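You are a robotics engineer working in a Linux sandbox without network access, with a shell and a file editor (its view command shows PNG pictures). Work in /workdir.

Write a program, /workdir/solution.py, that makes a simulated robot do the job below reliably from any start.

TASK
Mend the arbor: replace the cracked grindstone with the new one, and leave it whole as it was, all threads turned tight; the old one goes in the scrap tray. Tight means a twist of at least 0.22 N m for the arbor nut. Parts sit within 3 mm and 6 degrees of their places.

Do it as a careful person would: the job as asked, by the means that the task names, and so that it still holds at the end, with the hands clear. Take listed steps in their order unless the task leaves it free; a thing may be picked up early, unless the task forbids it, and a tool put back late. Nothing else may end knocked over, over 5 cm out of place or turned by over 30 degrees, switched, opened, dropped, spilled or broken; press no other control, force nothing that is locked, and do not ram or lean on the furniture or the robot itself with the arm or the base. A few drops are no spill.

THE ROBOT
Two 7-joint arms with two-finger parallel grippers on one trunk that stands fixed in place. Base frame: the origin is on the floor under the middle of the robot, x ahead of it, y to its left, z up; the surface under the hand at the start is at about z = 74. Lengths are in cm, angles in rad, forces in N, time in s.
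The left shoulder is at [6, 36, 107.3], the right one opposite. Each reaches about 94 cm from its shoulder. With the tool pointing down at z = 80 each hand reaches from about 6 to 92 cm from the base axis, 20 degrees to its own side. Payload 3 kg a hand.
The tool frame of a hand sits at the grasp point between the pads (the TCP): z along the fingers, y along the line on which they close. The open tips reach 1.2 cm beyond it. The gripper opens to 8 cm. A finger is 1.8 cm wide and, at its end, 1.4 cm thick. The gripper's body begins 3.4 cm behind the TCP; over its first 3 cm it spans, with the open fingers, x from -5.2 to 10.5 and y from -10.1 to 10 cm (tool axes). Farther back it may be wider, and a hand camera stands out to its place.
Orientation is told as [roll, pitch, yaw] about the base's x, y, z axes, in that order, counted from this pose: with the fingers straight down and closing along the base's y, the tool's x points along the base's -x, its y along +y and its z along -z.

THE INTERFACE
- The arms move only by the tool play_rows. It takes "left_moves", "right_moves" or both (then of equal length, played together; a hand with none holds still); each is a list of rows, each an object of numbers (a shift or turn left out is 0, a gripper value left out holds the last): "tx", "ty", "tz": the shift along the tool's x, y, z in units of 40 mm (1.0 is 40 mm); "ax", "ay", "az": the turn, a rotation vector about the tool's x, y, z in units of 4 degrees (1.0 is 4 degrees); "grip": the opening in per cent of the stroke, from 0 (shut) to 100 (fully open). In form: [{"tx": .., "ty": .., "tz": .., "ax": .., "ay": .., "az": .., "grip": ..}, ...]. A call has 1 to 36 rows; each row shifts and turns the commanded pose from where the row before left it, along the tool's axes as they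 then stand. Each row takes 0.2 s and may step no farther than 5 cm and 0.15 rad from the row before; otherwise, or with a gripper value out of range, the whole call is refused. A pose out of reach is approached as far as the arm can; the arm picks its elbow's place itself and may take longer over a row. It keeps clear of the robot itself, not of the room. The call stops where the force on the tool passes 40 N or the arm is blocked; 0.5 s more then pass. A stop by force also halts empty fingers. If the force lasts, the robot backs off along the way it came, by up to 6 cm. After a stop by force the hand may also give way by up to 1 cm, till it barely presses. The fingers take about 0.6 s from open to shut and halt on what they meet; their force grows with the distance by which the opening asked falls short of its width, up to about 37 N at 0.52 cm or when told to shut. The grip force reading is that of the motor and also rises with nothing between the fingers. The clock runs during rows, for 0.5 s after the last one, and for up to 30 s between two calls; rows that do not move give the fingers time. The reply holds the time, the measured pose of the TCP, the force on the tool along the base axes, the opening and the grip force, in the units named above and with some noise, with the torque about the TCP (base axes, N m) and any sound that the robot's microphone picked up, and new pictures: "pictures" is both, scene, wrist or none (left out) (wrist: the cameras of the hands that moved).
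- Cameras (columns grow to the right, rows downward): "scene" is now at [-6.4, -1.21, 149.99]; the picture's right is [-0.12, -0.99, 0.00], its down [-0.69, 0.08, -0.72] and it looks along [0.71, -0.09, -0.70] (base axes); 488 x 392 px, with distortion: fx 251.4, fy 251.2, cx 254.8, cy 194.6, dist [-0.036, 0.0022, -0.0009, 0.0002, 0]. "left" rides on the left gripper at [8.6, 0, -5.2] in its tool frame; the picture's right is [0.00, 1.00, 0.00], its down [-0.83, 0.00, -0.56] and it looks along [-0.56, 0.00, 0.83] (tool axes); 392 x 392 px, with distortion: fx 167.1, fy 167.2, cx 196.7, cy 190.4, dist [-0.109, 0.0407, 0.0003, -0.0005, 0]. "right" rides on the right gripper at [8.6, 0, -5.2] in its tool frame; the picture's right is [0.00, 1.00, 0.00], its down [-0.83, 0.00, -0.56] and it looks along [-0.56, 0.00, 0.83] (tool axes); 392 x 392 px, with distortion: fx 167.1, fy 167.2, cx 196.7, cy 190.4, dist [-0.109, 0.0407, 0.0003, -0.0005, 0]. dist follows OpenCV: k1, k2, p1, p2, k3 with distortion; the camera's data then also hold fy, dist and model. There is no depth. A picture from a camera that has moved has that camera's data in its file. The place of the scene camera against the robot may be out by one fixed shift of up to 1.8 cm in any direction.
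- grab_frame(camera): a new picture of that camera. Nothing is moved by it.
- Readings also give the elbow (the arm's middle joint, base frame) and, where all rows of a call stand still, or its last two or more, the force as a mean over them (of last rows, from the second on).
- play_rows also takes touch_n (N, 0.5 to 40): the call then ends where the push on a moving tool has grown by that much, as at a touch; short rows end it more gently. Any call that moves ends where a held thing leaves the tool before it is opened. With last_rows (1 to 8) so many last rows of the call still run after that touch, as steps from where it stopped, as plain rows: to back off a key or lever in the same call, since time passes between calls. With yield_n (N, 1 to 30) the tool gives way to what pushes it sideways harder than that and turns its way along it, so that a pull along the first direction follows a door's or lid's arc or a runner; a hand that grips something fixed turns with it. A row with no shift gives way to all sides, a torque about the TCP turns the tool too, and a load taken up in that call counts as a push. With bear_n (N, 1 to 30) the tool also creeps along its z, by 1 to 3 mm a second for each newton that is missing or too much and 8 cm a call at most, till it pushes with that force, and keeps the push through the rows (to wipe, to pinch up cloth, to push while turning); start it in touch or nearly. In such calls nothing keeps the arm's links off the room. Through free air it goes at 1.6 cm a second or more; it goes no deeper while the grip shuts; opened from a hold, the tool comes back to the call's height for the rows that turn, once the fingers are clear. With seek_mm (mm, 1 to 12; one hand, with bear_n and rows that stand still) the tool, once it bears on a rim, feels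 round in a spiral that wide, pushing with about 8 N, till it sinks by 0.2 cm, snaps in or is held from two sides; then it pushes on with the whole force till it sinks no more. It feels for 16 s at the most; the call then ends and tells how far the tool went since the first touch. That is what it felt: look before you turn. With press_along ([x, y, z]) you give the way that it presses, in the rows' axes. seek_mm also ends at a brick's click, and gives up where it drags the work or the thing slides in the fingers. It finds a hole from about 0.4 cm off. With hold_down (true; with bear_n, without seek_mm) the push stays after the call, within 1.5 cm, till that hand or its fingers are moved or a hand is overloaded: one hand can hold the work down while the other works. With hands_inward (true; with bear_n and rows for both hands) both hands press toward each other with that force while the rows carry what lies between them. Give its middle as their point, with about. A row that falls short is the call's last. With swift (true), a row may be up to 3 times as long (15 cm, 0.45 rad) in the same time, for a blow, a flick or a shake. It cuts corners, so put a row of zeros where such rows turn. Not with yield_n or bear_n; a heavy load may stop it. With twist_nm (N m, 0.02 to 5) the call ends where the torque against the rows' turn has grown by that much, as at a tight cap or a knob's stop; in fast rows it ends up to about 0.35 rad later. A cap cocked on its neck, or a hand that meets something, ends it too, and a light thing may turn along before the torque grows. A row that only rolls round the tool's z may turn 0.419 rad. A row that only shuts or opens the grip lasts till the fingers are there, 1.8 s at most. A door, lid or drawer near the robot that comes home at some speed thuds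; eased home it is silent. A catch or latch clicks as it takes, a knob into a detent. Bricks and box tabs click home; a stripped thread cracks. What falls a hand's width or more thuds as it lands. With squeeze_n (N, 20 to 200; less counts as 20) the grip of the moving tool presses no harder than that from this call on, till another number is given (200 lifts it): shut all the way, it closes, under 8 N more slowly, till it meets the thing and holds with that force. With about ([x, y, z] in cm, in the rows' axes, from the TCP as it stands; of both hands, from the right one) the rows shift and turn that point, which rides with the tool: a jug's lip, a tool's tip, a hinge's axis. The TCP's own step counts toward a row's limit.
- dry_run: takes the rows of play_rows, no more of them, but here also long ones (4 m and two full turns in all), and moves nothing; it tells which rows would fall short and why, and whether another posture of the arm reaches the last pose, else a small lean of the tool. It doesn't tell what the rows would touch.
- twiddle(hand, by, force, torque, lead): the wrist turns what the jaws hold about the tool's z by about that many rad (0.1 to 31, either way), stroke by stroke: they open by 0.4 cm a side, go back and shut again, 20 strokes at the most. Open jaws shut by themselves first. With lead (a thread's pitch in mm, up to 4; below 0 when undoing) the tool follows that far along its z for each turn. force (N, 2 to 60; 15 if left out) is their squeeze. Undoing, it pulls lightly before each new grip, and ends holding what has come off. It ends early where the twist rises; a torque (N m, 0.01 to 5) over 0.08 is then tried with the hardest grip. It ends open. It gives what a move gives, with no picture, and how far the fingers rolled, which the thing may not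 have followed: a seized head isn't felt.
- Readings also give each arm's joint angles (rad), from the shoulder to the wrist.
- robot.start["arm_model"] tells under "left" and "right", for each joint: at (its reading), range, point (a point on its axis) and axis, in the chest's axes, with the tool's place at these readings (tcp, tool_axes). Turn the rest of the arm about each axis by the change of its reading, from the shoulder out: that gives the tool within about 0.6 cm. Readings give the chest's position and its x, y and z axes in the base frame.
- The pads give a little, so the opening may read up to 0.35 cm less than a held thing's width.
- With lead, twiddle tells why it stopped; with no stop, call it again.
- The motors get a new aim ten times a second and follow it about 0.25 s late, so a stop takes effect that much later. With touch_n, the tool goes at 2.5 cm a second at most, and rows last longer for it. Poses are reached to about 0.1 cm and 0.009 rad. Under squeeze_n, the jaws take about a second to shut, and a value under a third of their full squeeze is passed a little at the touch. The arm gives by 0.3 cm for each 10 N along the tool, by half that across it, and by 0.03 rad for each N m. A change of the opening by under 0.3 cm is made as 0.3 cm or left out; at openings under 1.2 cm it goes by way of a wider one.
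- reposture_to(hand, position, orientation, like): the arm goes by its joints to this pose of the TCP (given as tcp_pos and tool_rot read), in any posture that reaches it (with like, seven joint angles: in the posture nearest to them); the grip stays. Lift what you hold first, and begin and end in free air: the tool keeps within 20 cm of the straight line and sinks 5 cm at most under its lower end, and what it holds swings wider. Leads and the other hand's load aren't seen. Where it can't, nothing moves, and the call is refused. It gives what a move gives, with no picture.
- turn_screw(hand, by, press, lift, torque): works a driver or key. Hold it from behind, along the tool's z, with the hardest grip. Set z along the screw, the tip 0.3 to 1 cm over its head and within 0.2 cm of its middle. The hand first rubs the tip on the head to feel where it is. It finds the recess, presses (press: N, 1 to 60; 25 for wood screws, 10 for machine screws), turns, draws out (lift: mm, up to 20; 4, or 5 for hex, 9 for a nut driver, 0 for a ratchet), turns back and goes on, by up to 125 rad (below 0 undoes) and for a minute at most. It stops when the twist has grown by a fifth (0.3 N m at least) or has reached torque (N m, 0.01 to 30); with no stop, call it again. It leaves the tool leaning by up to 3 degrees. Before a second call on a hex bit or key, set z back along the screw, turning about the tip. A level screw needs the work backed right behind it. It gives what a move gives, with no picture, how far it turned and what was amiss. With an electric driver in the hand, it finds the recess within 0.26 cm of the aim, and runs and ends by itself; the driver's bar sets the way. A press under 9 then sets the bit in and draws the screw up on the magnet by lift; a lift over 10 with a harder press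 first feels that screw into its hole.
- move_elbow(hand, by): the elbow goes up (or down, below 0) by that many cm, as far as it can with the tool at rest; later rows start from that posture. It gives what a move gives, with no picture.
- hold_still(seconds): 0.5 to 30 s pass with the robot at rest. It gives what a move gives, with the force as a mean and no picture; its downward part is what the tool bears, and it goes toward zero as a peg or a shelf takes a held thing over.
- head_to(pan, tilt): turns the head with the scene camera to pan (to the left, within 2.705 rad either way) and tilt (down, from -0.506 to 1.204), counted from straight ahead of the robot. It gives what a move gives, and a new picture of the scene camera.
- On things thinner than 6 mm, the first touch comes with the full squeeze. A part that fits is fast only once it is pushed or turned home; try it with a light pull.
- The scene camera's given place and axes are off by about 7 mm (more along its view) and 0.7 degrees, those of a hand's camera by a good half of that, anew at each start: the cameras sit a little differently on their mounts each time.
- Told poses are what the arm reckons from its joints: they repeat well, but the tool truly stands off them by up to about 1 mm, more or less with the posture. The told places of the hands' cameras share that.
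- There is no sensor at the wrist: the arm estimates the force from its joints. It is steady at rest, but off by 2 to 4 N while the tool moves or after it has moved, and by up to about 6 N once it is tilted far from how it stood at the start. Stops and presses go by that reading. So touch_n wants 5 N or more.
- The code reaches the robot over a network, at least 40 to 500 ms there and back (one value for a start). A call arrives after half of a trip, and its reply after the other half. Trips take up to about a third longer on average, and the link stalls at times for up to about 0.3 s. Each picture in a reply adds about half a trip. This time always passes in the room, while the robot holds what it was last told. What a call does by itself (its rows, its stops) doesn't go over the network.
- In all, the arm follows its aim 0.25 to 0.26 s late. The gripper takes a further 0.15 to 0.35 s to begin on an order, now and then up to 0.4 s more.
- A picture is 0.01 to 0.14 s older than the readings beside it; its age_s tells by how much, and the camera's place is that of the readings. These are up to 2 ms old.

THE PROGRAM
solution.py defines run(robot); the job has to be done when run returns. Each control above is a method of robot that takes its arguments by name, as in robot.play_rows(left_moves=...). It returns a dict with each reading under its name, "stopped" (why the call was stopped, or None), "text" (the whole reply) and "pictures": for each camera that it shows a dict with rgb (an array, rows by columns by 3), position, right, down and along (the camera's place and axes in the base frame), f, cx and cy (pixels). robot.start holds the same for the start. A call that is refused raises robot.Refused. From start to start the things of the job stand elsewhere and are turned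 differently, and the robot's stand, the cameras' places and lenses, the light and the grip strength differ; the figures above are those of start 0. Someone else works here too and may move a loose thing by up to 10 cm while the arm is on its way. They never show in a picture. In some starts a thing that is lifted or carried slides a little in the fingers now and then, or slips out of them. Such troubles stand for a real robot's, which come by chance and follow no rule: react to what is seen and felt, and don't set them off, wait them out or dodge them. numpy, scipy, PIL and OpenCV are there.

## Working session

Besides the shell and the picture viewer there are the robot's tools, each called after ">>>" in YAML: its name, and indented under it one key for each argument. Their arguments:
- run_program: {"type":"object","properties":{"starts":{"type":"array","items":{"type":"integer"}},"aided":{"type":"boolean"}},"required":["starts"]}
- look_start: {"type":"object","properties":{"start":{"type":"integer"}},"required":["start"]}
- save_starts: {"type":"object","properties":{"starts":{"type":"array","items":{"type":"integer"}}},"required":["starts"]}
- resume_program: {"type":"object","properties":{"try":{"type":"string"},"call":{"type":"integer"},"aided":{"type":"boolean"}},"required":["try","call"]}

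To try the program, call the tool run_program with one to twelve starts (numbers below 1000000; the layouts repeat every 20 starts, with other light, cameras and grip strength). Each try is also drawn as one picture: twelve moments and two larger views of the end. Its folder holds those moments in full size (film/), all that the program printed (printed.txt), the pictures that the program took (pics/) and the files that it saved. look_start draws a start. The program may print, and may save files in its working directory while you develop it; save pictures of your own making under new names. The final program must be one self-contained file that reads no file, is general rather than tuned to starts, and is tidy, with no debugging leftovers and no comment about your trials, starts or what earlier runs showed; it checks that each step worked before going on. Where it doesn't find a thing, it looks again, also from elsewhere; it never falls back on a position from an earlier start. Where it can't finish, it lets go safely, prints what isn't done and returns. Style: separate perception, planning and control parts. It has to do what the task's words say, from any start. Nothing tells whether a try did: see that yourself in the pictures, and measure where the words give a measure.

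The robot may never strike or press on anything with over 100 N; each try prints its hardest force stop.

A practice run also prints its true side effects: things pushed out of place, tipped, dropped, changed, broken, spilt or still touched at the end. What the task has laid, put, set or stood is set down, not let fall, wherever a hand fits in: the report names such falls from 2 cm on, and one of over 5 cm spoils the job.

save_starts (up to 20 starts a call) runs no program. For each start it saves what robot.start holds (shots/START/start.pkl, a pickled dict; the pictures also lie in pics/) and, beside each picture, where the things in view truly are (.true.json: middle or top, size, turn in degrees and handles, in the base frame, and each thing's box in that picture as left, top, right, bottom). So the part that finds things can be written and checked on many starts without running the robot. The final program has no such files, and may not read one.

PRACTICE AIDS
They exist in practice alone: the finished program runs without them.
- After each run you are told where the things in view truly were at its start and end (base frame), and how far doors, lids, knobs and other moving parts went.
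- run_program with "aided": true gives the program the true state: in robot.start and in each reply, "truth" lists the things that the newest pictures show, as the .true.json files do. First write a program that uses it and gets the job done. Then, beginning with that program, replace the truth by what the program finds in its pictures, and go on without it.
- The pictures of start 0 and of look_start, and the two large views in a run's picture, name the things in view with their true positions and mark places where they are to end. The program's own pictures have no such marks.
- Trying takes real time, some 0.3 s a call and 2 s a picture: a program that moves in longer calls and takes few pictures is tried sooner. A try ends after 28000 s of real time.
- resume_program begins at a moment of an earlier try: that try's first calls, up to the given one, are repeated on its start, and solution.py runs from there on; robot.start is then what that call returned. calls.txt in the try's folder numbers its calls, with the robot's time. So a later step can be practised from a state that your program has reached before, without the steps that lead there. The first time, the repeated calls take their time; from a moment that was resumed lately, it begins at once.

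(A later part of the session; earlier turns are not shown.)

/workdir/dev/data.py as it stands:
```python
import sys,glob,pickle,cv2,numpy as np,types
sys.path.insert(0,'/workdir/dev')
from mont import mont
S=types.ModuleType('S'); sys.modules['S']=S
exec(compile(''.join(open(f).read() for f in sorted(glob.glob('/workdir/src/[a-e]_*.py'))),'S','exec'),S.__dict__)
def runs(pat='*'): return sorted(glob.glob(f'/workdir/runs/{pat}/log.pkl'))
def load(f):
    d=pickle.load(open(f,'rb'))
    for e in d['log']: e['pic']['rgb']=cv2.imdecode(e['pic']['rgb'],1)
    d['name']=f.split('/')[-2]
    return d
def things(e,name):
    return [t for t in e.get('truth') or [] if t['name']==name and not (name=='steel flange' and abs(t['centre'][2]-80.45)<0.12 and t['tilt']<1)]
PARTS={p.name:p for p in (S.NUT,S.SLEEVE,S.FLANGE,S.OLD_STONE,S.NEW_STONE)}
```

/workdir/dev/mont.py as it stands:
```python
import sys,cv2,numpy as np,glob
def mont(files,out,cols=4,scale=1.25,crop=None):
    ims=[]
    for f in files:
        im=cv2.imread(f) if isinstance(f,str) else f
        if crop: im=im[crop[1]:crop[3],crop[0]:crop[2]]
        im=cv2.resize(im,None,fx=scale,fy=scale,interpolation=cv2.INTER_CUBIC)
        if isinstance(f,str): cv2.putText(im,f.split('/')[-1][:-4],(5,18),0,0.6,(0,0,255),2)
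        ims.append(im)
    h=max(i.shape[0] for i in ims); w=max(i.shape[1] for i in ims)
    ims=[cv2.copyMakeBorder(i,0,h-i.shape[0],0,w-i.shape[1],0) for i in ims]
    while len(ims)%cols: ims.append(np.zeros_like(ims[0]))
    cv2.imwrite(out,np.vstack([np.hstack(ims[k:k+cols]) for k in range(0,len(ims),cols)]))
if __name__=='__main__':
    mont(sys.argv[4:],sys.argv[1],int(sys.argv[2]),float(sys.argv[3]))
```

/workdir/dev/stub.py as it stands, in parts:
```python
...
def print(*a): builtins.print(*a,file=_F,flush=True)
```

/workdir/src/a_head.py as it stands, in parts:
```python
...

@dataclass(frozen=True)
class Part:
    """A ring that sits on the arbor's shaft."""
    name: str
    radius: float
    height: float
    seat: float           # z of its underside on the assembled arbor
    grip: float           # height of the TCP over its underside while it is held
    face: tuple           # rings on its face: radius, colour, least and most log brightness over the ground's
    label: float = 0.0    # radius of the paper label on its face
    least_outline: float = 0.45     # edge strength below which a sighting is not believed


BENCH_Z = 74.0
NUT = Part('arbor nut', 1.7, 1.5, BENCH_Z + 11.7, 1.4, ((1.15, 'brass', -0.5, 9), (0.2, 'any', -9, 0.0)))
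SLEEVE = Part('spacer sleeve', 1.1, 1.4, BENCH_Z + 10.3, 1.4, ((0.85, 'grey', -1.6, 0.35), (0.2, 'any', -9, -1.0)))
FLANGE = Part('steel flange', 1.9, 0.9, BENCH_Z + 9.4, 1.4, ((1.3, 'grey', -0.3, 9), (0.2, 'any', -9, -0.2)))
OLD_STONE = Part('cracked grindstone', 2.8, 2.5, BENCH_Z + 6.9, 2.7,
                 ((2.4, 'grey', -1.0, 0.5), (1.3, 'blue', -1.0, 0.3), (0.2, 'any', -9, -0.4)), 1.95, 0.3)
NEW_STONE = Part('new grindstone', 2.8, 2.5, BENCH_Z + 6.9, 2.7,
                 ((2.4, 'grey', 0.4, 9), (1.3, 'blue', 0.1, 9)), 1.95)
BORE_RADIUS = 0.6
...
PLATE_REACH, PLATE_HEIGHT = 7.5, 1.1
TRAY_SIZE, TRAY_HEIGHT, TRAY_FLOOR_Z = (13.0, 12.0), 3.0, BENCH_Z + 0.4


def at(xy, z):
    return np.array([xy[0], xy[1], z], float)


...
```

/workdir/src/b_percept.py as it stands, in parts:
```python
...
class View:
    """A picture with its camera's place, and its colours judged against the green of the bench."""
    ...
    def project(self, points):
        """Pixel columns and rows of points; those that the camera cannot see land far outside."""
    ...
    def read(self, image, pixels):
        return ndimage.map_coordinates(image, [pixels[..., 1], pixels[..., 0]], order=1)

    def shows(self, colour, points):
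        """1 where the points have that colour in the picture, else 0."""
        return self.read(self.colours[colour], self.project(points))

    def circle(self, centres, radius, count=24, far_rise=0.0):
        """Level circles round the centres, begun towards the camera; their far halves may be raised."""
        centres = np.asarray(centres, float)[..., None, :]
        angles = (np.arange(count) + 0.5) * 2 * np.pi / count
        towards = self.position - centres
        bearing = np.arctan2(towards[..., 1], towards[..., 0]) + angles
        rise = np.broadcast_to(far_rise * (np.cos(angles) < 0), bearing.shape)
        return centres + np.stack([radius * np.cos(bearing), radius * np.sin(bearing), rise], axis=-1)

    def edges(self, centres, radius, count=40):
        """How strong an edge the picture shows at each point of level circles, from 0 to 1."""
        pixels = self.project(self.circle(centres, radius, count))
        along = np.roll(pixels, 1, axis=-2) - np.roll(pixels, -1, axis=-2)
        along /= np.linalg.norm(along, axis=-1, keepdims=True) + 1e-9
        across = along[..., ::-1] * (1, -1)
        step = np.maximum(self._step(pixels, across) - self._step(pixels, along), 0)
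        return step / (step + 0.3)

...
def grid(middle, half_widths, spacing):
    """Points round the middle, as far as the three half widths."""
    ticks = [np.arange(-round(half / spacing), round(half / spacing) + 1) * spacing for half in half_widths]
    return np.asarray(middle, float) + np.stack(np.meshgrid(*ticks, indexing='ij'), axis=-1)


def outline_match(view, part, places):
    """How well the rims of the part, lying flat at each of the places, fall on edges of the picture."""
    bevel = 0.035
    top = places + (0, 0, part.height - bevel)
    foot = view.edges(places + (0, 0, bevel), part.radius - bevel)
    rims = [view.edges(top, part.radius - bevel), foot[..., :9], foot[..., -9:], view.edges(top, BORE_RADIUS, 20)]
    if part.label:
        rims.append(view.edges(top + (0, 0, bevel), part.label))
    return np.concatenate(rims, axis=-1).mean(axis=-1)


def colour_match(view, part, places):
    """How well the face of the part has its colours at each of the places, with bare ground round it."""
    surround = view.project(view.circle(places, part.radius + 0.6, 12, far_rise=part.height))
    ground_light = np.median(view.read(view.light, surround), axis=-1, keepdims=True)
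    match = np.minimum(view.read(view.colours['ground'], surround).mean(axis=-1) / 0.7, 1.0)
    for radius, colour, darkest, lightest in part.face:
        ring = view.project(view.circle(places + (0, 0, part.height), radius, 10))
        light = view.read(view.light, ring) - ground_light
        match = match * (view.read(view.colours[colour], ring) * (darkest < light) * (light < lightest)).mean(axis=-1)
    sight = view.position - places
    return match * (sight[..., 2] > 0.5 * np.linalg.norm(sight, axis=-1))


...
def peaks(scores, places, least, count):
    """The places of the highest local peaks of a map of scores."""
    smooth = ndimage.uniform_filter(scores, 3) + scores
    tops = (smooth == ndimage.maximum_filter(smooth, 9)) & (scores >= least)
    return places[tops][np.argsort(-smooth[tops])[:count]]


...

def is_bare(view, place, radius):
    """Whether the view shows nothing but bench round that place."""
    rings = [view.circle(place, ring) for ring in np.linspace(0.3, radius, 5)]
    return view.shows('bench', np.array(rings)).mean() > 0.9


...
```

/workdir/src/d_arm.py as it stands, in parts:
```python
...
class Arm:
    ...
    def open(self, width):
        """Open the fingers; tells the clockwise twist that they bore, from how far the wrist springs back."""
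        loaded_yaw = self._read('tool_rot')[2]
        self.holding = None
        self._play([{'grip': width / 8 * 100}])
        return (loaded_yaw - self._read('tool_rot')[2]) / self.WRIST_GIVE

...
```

>>> run_program:
  starts: [1,3]
  aided: true

```text
start 1: the program crashed; ended at 515 s after 278 calls; force stops 0; side effects: none; picture: runs/027_start1/film.png
truly, at the start (base frame, cm): new grindstone middle [52.0, -25.6, 75.2], turned -51.0 degrees; steel flange middle [66.5, -11.0, 83.8], turned -90.0 degrees; spacer sleeve middle [66.5, -11.0, 85.0], turned -90.0 degrees; arbor nut middle [66.5, -11.0, 86.4], turned -90.0 degrees; cracked grindstone middle [66.5, -11.0, 82.1], turned -90.0 degrees; arbor tray top [62.3, 5.1, 74.4], turned -86.0 degrees; polish bar middle [59.0, 28.5, 74.8], turned 3.0 degrees; scrap tray middle [62.3, 5.1, 75.5], turned -86.0 degrees; dressing stick middle [74.5, 28.5, 74.8], turned -4.0 degrees; brown mailer right inner wall middle [59.7, 40.6, 74.1], turned to 0.0 degrees (shut 90.0, open 0.0); brown mailer right wall top middle [59.7, 44.5, 74.1], turned to 0.0 degrees (shut 90.0, open 0.0)
truly, at the end (base frame, cm): 
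truly, parts that move: brown mailer right inner wall turns from 90 (shut) to 0 (open) degrees: 0 at the start, 0 to 0 on the way, 0 at the end; brown mailer right wall top turns from 90 (shut) to 0 (open) degrees: 0 at the start, 0 to 0 on the way, 0 at the end; brown mailer right front ear turns from 90 (shut) to 0 (open) degrees: -0 at the start, -0 to -0 on the way, -0 at the end; brown mailer right outer wall turns from 90 (shut) to 0 (open) degrees: -0 at the start, -0 to -0 on the way, -0 at the end; brown mailer front wall turns from 90 (shut) to 0 (open) degrees: -0 at the start, -0 to -0 on the way, -0 at the end
Traceback (most recent call last):
  File "solution.py", line 978, in run
    grab(A,part,c,y,0.4); put(A,part,spot,0,-0.45); c,t=shots(job,A,part)
                                                        ~~~~~^^^^^^^^^^^^
  File "solution.py", line 954, in shots
    t=truth_of(job,part,A); c=np.array(t['centre']); note('REST',part.name,c-at(job.axis,74),'tilt',t['tilt'],'yaw',t['yaw'])
                                       ~^^^^^^^^^^
TypeError: 'NoneType' object is not subscriptable

start 3: the program crashed; ended at 371 s after 184 calls; force stops 0; side effects: none; picture: runs/027_start3/film.png
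truly, at the start (base frame, cm): new grindstone middle [57.3, -22.2, 75.2], turned -159.0 degrees; steel flange middle [66.5, -11.0, 83.8], turned -90.0 degrees; spacer sleeve middle [66.5, -11.0, 85.0], turned -90.0 degrees; arbor nut middle [66.5, -11.0, 86.4], turned -90.0 degrees; cracked grindstone middle [66.5, -11.0, 82.1], turned -90.0 degrees; arbor tray top [61.0, 8.9, 74.4], turned -63.0 degrees; polish bar middle [59.0, 28.5, 74.8], turned 3.0 degrees; scrap tray middle [61.0, 8.9, 75.5], turned -63.0 degrees
truly, at the end (base frame, cm): 
truly, parts that move: brown mailer right inner wall turns from 90 (shut) to 0 (open) degrees: 0 at the start, 0 to 0 on the way, 0 at the end; brown mailer right front ear turns from 90 (shut) to 0 (open) degrees: -0 at the start, -0 to -0 on the way, -0 at the end; brown mailer right wall top turns from 90 (shut) to 0 (open) degrees: 0 at the start, 0 to 0 on the way, 0 at the end; brown mailer right outer wall turns from 90 (shut) to 0 (open) degrees: -0 at the start, -0 to -0 on the way, -0 at the end; brown mailer front wall turns from 90 (shut) to 0 (open) degrees: -0 at the start, -0 to -0 on the way, -0 at the end
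Traceback (most recent call last):
  File "solution.py", line 978, in run
    grab(A,part,c,y,0.4); put(A,part,spot,0,-0.45); c,t=shots(job,A,part)
                                                        ~~~~~^^^^^^^^^^^^
  File "solution.py", line 954, in shots
    t=truth_of(job,part,A); c=np.array(t['centre']); note('REST',part.name,c-at(job.axis,74),'tilt',t['tilt'],'yaw',t['yaw'])
                                       ~^^^^^^^^^^
TypeError: 'NoneType' object is not subscriptable
```

```bash
cd /workdir && for s in 1 3; do echo == $s; grep -E "edge|REST|THEN|LOST|TROUBLE|topple|grip|!!|heard|STOP.*(limit|block)" runs/027_start$s/notes.txt | cut -c1-200; done; cat > dev/crops.py <<'E'
import sys; sys.path.insert(0,'/workdir/dev')
from data import *
ims=[]
for f in runs(sys.argv[1]):
    for e in load(f)['log']:
        if e['tag'] in sys.argv[2].split(',') and things(e,e['part']):
            t=things(e,e['part'])[0]; v=S.View(e['pic'],e['mount']); u,w=v.project(t['centre'])
            im=cv2.getRectSubPix(e['pic']['rgb'],(70,70),(u,w)); im=cv2.resize(im[...,::-1],None,fx=2,fy=2,interpolation=cv2.INTER_CUBIC)
            cv2.putText(im,'%d'%t['tilt'],(2,14),0,0.5,(0,0,255),1); ims.append(im)
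mont(ims,'view/a.png',9,1)
E
python3 dev/crops.py '027*' near
```

```text
== 1
136   grip True 3.31 0.18165441685599149
142    STOP stopped in row 3 (right hand): the arm was blocked; the commanded pose is now the measured [62.08, -26.0, 79.53]
147 REST arbor nut [ -2.8  -15.23   0.7 ] tilt 180 yaw -124.0
172   grip True 3.3 -0.021802750581400687
184 REST arbor nut [ -6.5  -15.03   0.7 ] tilt 180 yaw -91.0
228   grip True 2.07 0.13165441685599433
234    STOP stopped in row 3 (right hand): the arm was blocked; the commanded pose is now the measured [62.01, -35.0, 79.78]
239 REST spacer sleeve [ -2.6  -24.13   0.7 ] tilt 180 yaw -93.0
265   grip True 2.07 0.00819724941860045
== 3
133   grip True 3.33 0.1116544168559841
145 REST arbor nut [ -0.42 -15.21   1.7 ] tilt 90 yaw -123.0
170   grip True 3.36 -0.060000000000002274
```

View /workdir/view/a.png

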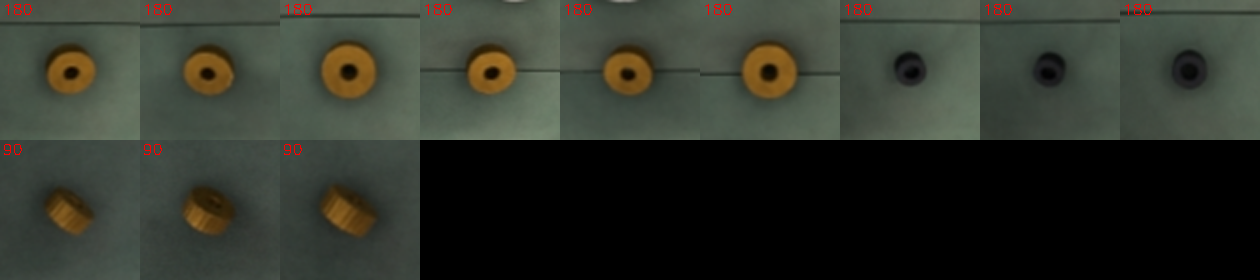

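View /workdir/runs/027_start3/film.png

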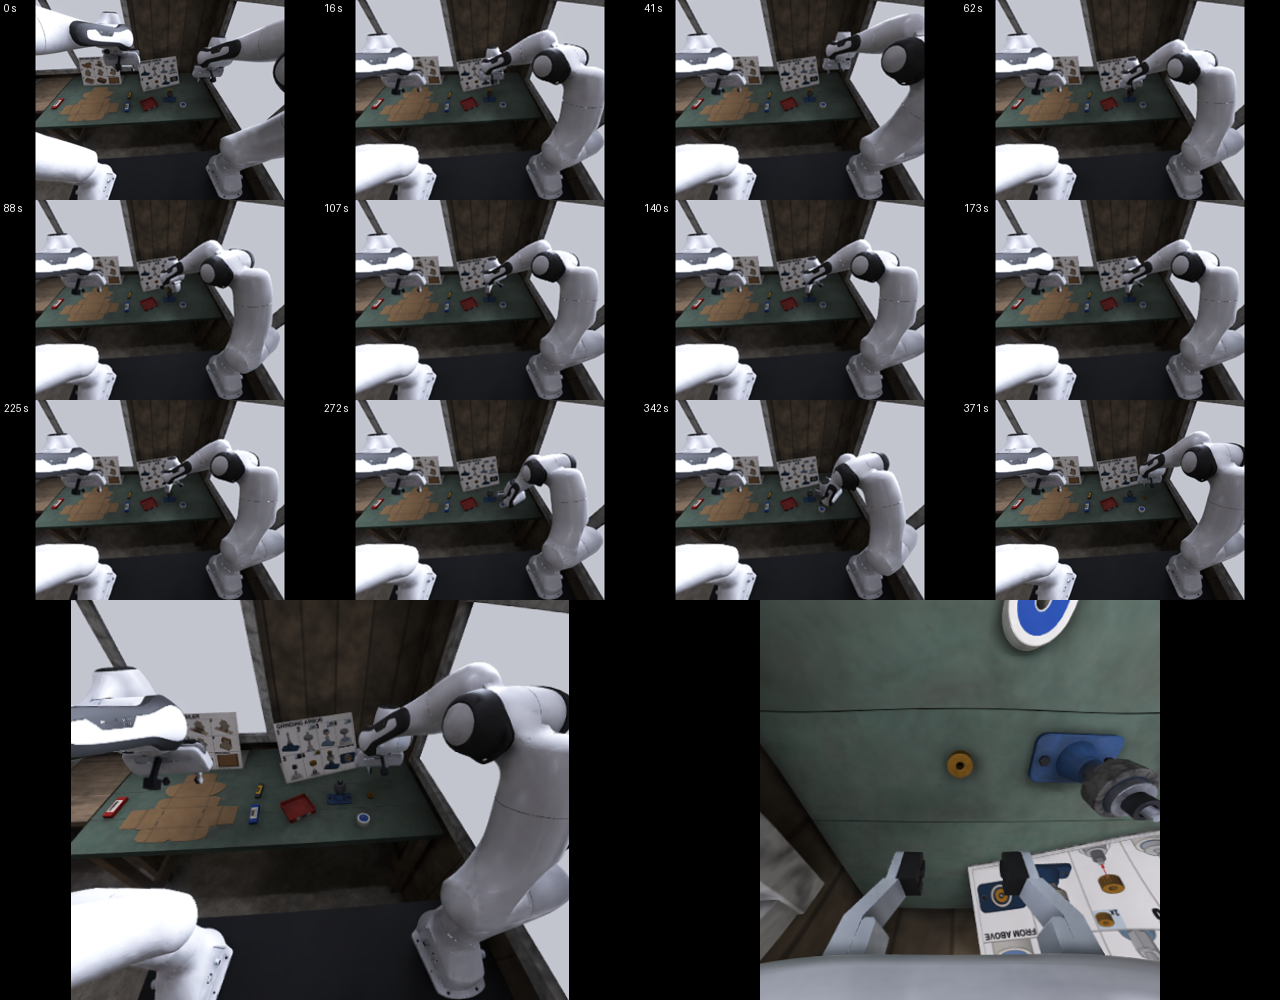

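```bash
cd /workdir && tail -12 runs/027_start3/notes.txt | cut -c1-200; tail -5 runs/027_start1/notes.txt | cut -c1-200
```

```text
123    lower 75.40 -> 0.02
126    find_part arbor nut [ 66.5  -26.59  74.  ] 4 -> [ 66.43 -26.65  74.  ]
126    lay right arbor nut [ 66.5  -26.59  74.  ] -> True
132    lower 75.66 -> 0.11
133   grip True 3.33 0.1116544168559841
140    STOP stopped in row 14 (right hand): the force on the tool changed by as much as was asked; the [66.53, -26.7, 76.06]
140    lower 76.50 -> -0.44
145 REST arbor nut [ -0.42 -15.21   1.7 ] tilt 90 yaw -123.0
169    lower 76.00 -> -0.06
170   grip True 3.36 -0.060000000000002274
178    STOP stopped in row 15 (right hand): the force on the tool changed by as much as was asked; the [66.58, -26.61, 75.91]
178    lower 76.50 -> -0.59
239 REST spacer sleeve [ -2.6  -24.13   0.7 ] tilt 180 yaw -93.0
264    lower 75.65 -> 0.01
265   grip True 2.07 0.00819724941860045
272    STOP stopped in row 6 (right hand): the force on the tool changed by as much as was asked; the  [61.6, -26.12, 77.26]
272    lower 76.50 -> 0.76
```

```bash
cd /workdir && python3 - <<'E'
import sys; sys.path.insert(0,'dev')
from data import *
for f in runs('02[467]*'):
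    d=load(f); print(d['name'],[(e['call'],round(e['t']),len(e['truth']) if e['truth'] is not None else None) for e in d['log']][-26:])
E
ls runs/027_start3 runs/027_start3/pics | head -30; tail -4 runs/027_start3/calls.txt
```

```text
024_start13 [(138, 275, 9), (144, 286, 10), (155, 307, 8), (161, 318, 9), (174, 343, 14), (180, 353, 15), (192, 374, 10), (193, 375, 10), (195, 378, 13), (198, 383, 14), (200, 388, 13), (202, 392, 14), (204, 394, 14), (206, 397, 13), (209, 401, 13), (212, 408, 15), (220, 423, 15), (227, 435, 16), (239, 457, 10), (242, 464, 10), (259, 500, 8), (262, 508, 9), (281, 542, 10), (284, 550, 10), (302, 580, 12), (305, 588, 11)]
024_start5 [(12, 18, 16), (13, 19, 16), (15, 21, 16), (17, 24, 16), (19, 30, 16), (21, 33, 16), (23, 35, 16), (25, 37, 16), (29, 43, 16), (32, 47, 16), (35, 51, 16), (130, 233, 16), (133, 237, 16), (135, 240, 16)]
026_start1 [(142, 287, 14), (153, 312, 15), (156, 315, 14), (164, 332, 14), (171, 347, 14), (178, 361, 14), (194, 393, 14), (197, 396, 14), (207, 422, 15), (217, 442, 0), (221, 447, 0), (224, 452, 0), (228, 459, 0), (231, 464, 0), (243, 487, 0), (246, 492, 0), (249, 496, 0), (253, 503, 0), (256, 508, 0), (262, 517, 0), (265, 525, 0), (276, 546, 0), (279, 550, 0), (282, 555, 0), (286, 562, 0), (289, 567, 0)]
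026_start3 [(7, 12, 13), (8, 14, 13), (10, 16, 13), (12, 20, 15), (14, 26, 15), (16, 30, 15), (18, 33, 14), (20, 35, 15), (24, 42, 12), (27, 47, 13), (30, 52, 14), (121, 252, 14), (124, 255, 14), (134, 280, 14)]
027_start1 [(129, 254, 15), (147, 289, 14), (151, 295, 13), (154, 299, 14), (157, 303, 15), (162, 312, 15), (164, 315, 14), (166, 318, 14), (184, 354, 14), (188, 360, 13), (191, 364, 14), (194, 368, 15), (199, 377, 15), (201, 380, 14), (203, 382, 14), (213, 400, 14), (215, 403, 15), (221, 414, 14), (239, 449, 15), (243, 455, 13), (246, 460, 14), (249, 464, 15), (255, 474, 14), (257, 477, 15), (259, 480, 15), (277, 514, 0)]
027_start3 [(7, 12, 13), (8, 14, 13), (10, 16, 13), (12, 20, 15), (14, 26, 15), (16, 30, 15), (18, 32, 14), (20, 35, 15), (24, 42, 12), (27, 47, 13), (30, 52, 14), (120, 248, 14), (126, 259, 13), (145, 300, 14), (149, 306, 12), (152, 311, 14), (155, 316, 15), (160, 325, 15), (162, 328, 14), (164, 330, 14), (183, 370, 0)]
runs/027_start3:
calls.txt
film
film.png
log.pkl
notes.txt
pics
printed.txt
solution.py

runs/027_start3/pics:
000_left.json
000_left.png
000_right.json
000_right.png
000_scene.json
000_scene.png
009_right.json
009_right.png
010_right.json
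010_right.png
012_right.json
012_right.png
015_right.json
015_right.png
018_right.json
018_right.png
020_right.json
020_right.png
023_right.json
181 367.2 s play_rows
182 368.8 s play_rows
183 369.8 s play_rows
184 370.2 s grab_frame
```

```bash
cd /workdir && python3 - <<'E'
p='src/a_head.py'; s=open(p).read()
s=s.replace('''    least_outline: float = 0.45     # edge strength below which a sighting is not believed
''','''    least_outline: float = 0.45     # edge strength below which a sighting is not believed

    @property
    def colour(self):
        return self.face[0][1]

    def half_depth(self, tilt):
        """Height of its middle over its lowest point."""
        return self.radius * np.sin(tilt) + self.height / 2 * np.cos(tilt)
''')
s=s.replace('''def at(xy, z):''','''UP = np.array([0.0, 0.0, 1.0])


def at(xy, z):''').replace("BENCH_Z + 0.4\n\n\nUP","BENCH_Z + 0.4\nUP")
open(p,'w').write(s)

p='src/b_percept.py'; s=open(p).read()
a=s.index("    def circle(self"); b=s.index("        along = np.roll(")
s=s[:a]+'''    def circle(self, centres, radius, count=24, normals=UP, far_rise=0.0):
        """Circles round the centres, begun towards the camera; their far halves may be raised along the normals."""
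        centres, normals = np.asarray(centres, float)[..., None, :], normals[..., None, :]
        angles = (np.arange(count)[:, None] + 0.5) * 2 * np.pi / count
        across = np.cross(normals, self.position - centres)
        across /= np.linalg.norm(across, axis=-1, keepdims=True) + 1e-9
        spokes = np.cos(angles) * np.cross(across, normals) + np.sin(angles) * across
        return centres + radius * spokes + far_rise * (np.cos(angles) < 0) * normals

    def share(self, colour, *circle, **options):
        """How much of each circle has that colour."""
        return self.shows(colour, self.circle(*circle, **options)).mean(axis=-1)

    def edges(self, *circle):
        """How strong an edge the picture shows at each point of the circles, from 0 to 1."""
        pixels = self.project(self.circle(*circle))
'''+s[b:]
a=s.index("def outline_match"); b=s.index("def colour_match")
s=s[:a]+'''def outline_match(view, part, places, normals=UP):
    """How well the rims of the part, with its underside at each of the places, fall on edges of the picture."""
    bevel = 0.035
    top = places + normals * (part.height - bevel)
    foot = view.edges(places + normals * bevel, part.radius - bevel, 40, normals)
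    rims = [view.edges(top, part.radius - bevel, 40, normals), foot[..., :9], foot[..., -9:],
            view.edges(top, BORE_RADIUS, 20, normals)]
    if part.label:
        rims.append(view.edges(top + normals * bevel, part.label, 40, normals))
    return np.concatenate(rims, axis=-1).mean(axis=-1)


def silhouette_match(view, part, places, normals):
    """How well the part's colour fills its silhouette, and ends there."""
    inside = view.share(part.colour, places + 0.2 * normals, part.radius - 0.25, 16, normals, part.height - 0.4)
    outside = view.share(part.colour, places - 0.4 * normals, part.radius + 0.4, 16, normals, part.height + 0.8)
    return inside * (1 - outside)


'''+s[b:]
a=s.index("def is_bare"); b=s.index("@dataclass\nclass Tray")
s=s[:a]+'''def find_newcomers(views, earlier_views, part, near, radius):
    """Places where two views show a blob of the part's colour and size that was not there earlier."""
    places = grid(at(near, BENCH_Z + 0.7 * part.radius), (radius, radius, 0), 0.4)[:, :, 0]
    size = np.hypot(part.radius, part.height / 2)

    def blobs(view):
        core, middle, surround = (view.share(part.colour, places, ring, 8, view.axes[:, 2])
                                  for ring in (0.3 * size, 0.65 * size, size + 0.5))
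        return ndimage.maximum_filter(np.maximum((core + middle) / 2 - surround, 0), 3)

    now, before = (np.sort([blobs(view) for view in some], axis=0)[-2] for some in (views, earlier_views))
    return peaks(now - ndimage.maximum_filter(before, 3), places, 0.3, 8)


def fit_pose(views, part, guess):
    """Middle and axis of the part, lying any way up near the guess, or None if the views don't show it there."""
    def pose(unknowns):
        x, y, lift, tilt, azimuth = unknowns
        middles = np.stack([x, y, BENCH_Z + lift + part.half_depth(tilt)], axis=-1)
        return middles, np.stack([np.sin(tilt) * np.cos(azimuth), np.sin(tilt) * np.sin(azimuth), np.cos(tilt)], -1)

    def mismatch(unknowns):
        middles, axes = pose(unknowns)
        matches = []
        for view in views:
            normals = axes * np.sign(np.sum((view.position - middles) * axes, axis=-1, keepdims=True))
            places = middles - normals * part.height / 2
            matches.append((silhouette_match(view, part, places, normals) + 0.5)
                           * (outline_match(view, part, places, normals) + 0.1))
        return -np.mean(matches, axis=0)

    bounds = [(guess[0] - 2, guess[0] + 2), (guess[1] - 2, guess[1] + 2), (0, 2.6), (0, np.pi / 2), (-np.pi, np.pi)]
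    fit = optimize.differential_evolution(mismatch, bounds, strategy='randtobest1bin', popsize=50, maxiter=50,
                                          tol=0.002, polish=False, vectorized=True, updating='deferred', seed=0)
    return (*pose(fit.x), -fit.fun)


def is_bare(view, place, radius):
    """Whether the view shows nothing but bench round that place."""
    return np.mean([view.share('bench', place, ring) for ring in np.linspace(0.3, radius, 5)]) > 0.9


def find_arbor(views):
    """Where a brass nut stands over a blue plate with bare bench round it, or None."""
    places = grid((60, 0, BENCH_Z), (45, 60, 0), 0.5)[:, :, 0]
    best, best_score = None, 0.25
    for view in views:
        nut = view.share('brass', places + (0, 0, NUT.seat + 1.0 - BENCH_Z), 1.1, 8)
        plate = view.share('blue', places + (0, 0, 1.0), 3.0, 16)
        scores = ndimage.uniform_filter(nut * plate * view.share('bench', places, PLATE_REACH + 0.5, 16), 3)
        if scores.max() > best_score:
            best, best_score = places.reshape(-1, 3)[np.argmax(scores), :2], scores.max()
    return best


'''+s[b:]
open(p,'w').write(s)
E
cat > dev/p5.py <<'E'
import sys,time; sys.path.insert(0,'/workdir/dev')
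from data import *
np.set_printoptions(suppress=True,precision=2,linewidth=200)
for f in runs(sys.argv[1]):
    d=load(f); L=d['log']; V=[S.View(e['pic'],e['mount']) for e in L]
    first=[v for v,e in zip(V,L) if e['tag']=='look_from' and e['mount'] is not None][:3]
    for i,e in enumerate(L):
        if e['tag']=='far' and L[i-1]['tag']!='far':
            part=PARTS[e['part']]; t=things(L[i+3],e['part'])[0]; t0=time.time()
            b=S.find_newcomers(V[i:i+3],first,part,d['axis'],45); t1=time.time()
            print(d['name'],part.name,t['centre'],t['tilt'],t['yaw'],b[:,:2].tolist(),'%.1f s'%(t1-t0))
            m,n,sc=S.fit_pose(V[i+3:i+6],part,b[0]); print('    ',m,np.degrees([np.arccos(n[2]),np.arctan2(n[1],n[0])]),'%.2f'%sc,'%.1f s'%(time.time()-t1))
E
python3 dev/p5.py '027*'
```

```text
027_start1 arbor nut [63.7, -26.2, 74.7] 180 -124.0 [[63.69715210989142, -26.172528717865518], [83.69715210989142, -32.17252871786552], [84.09715210989143, -28.97252871786552]] 0.9 s
     [ 63.61 -26.26  74.78] [  1.03 103.15] 1.17 1.5 s
027_start1 arbor nut [60.0, -26.0, 74.7] 180 -91.0 [[60.09715210989142, -26.172528717865518], [83.69715210989142, -32.17252871786552]] 0.8 s
     [ 59.93 -26.02  74.76] [  0.22 155.7 ] 1.18 1.3 s
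027_start1 spacer sleeve [63.9, -35.1, 74.7] 180 -93.0 [[64.09715210989141, -35.37252871786552], [83.69715210989142, -30.57252871786552], [88.09715210989143, -40.17252871786552], [82.89715210989142, -37.77252871786552]] 0.8 s
     [ 63.74 -35.12  75.06] [  10.25 -178.78] 1.04 2.0 s
027_start3 arbor nut [66.1, -26.2, 75.7] 90 -123.0 [[66.52008293368975, -26.186272920853966]] 0.7 s
     [ 66.16 -26.24  75.71] [ 89.25 -32.44] 0.84 1.9 s
```

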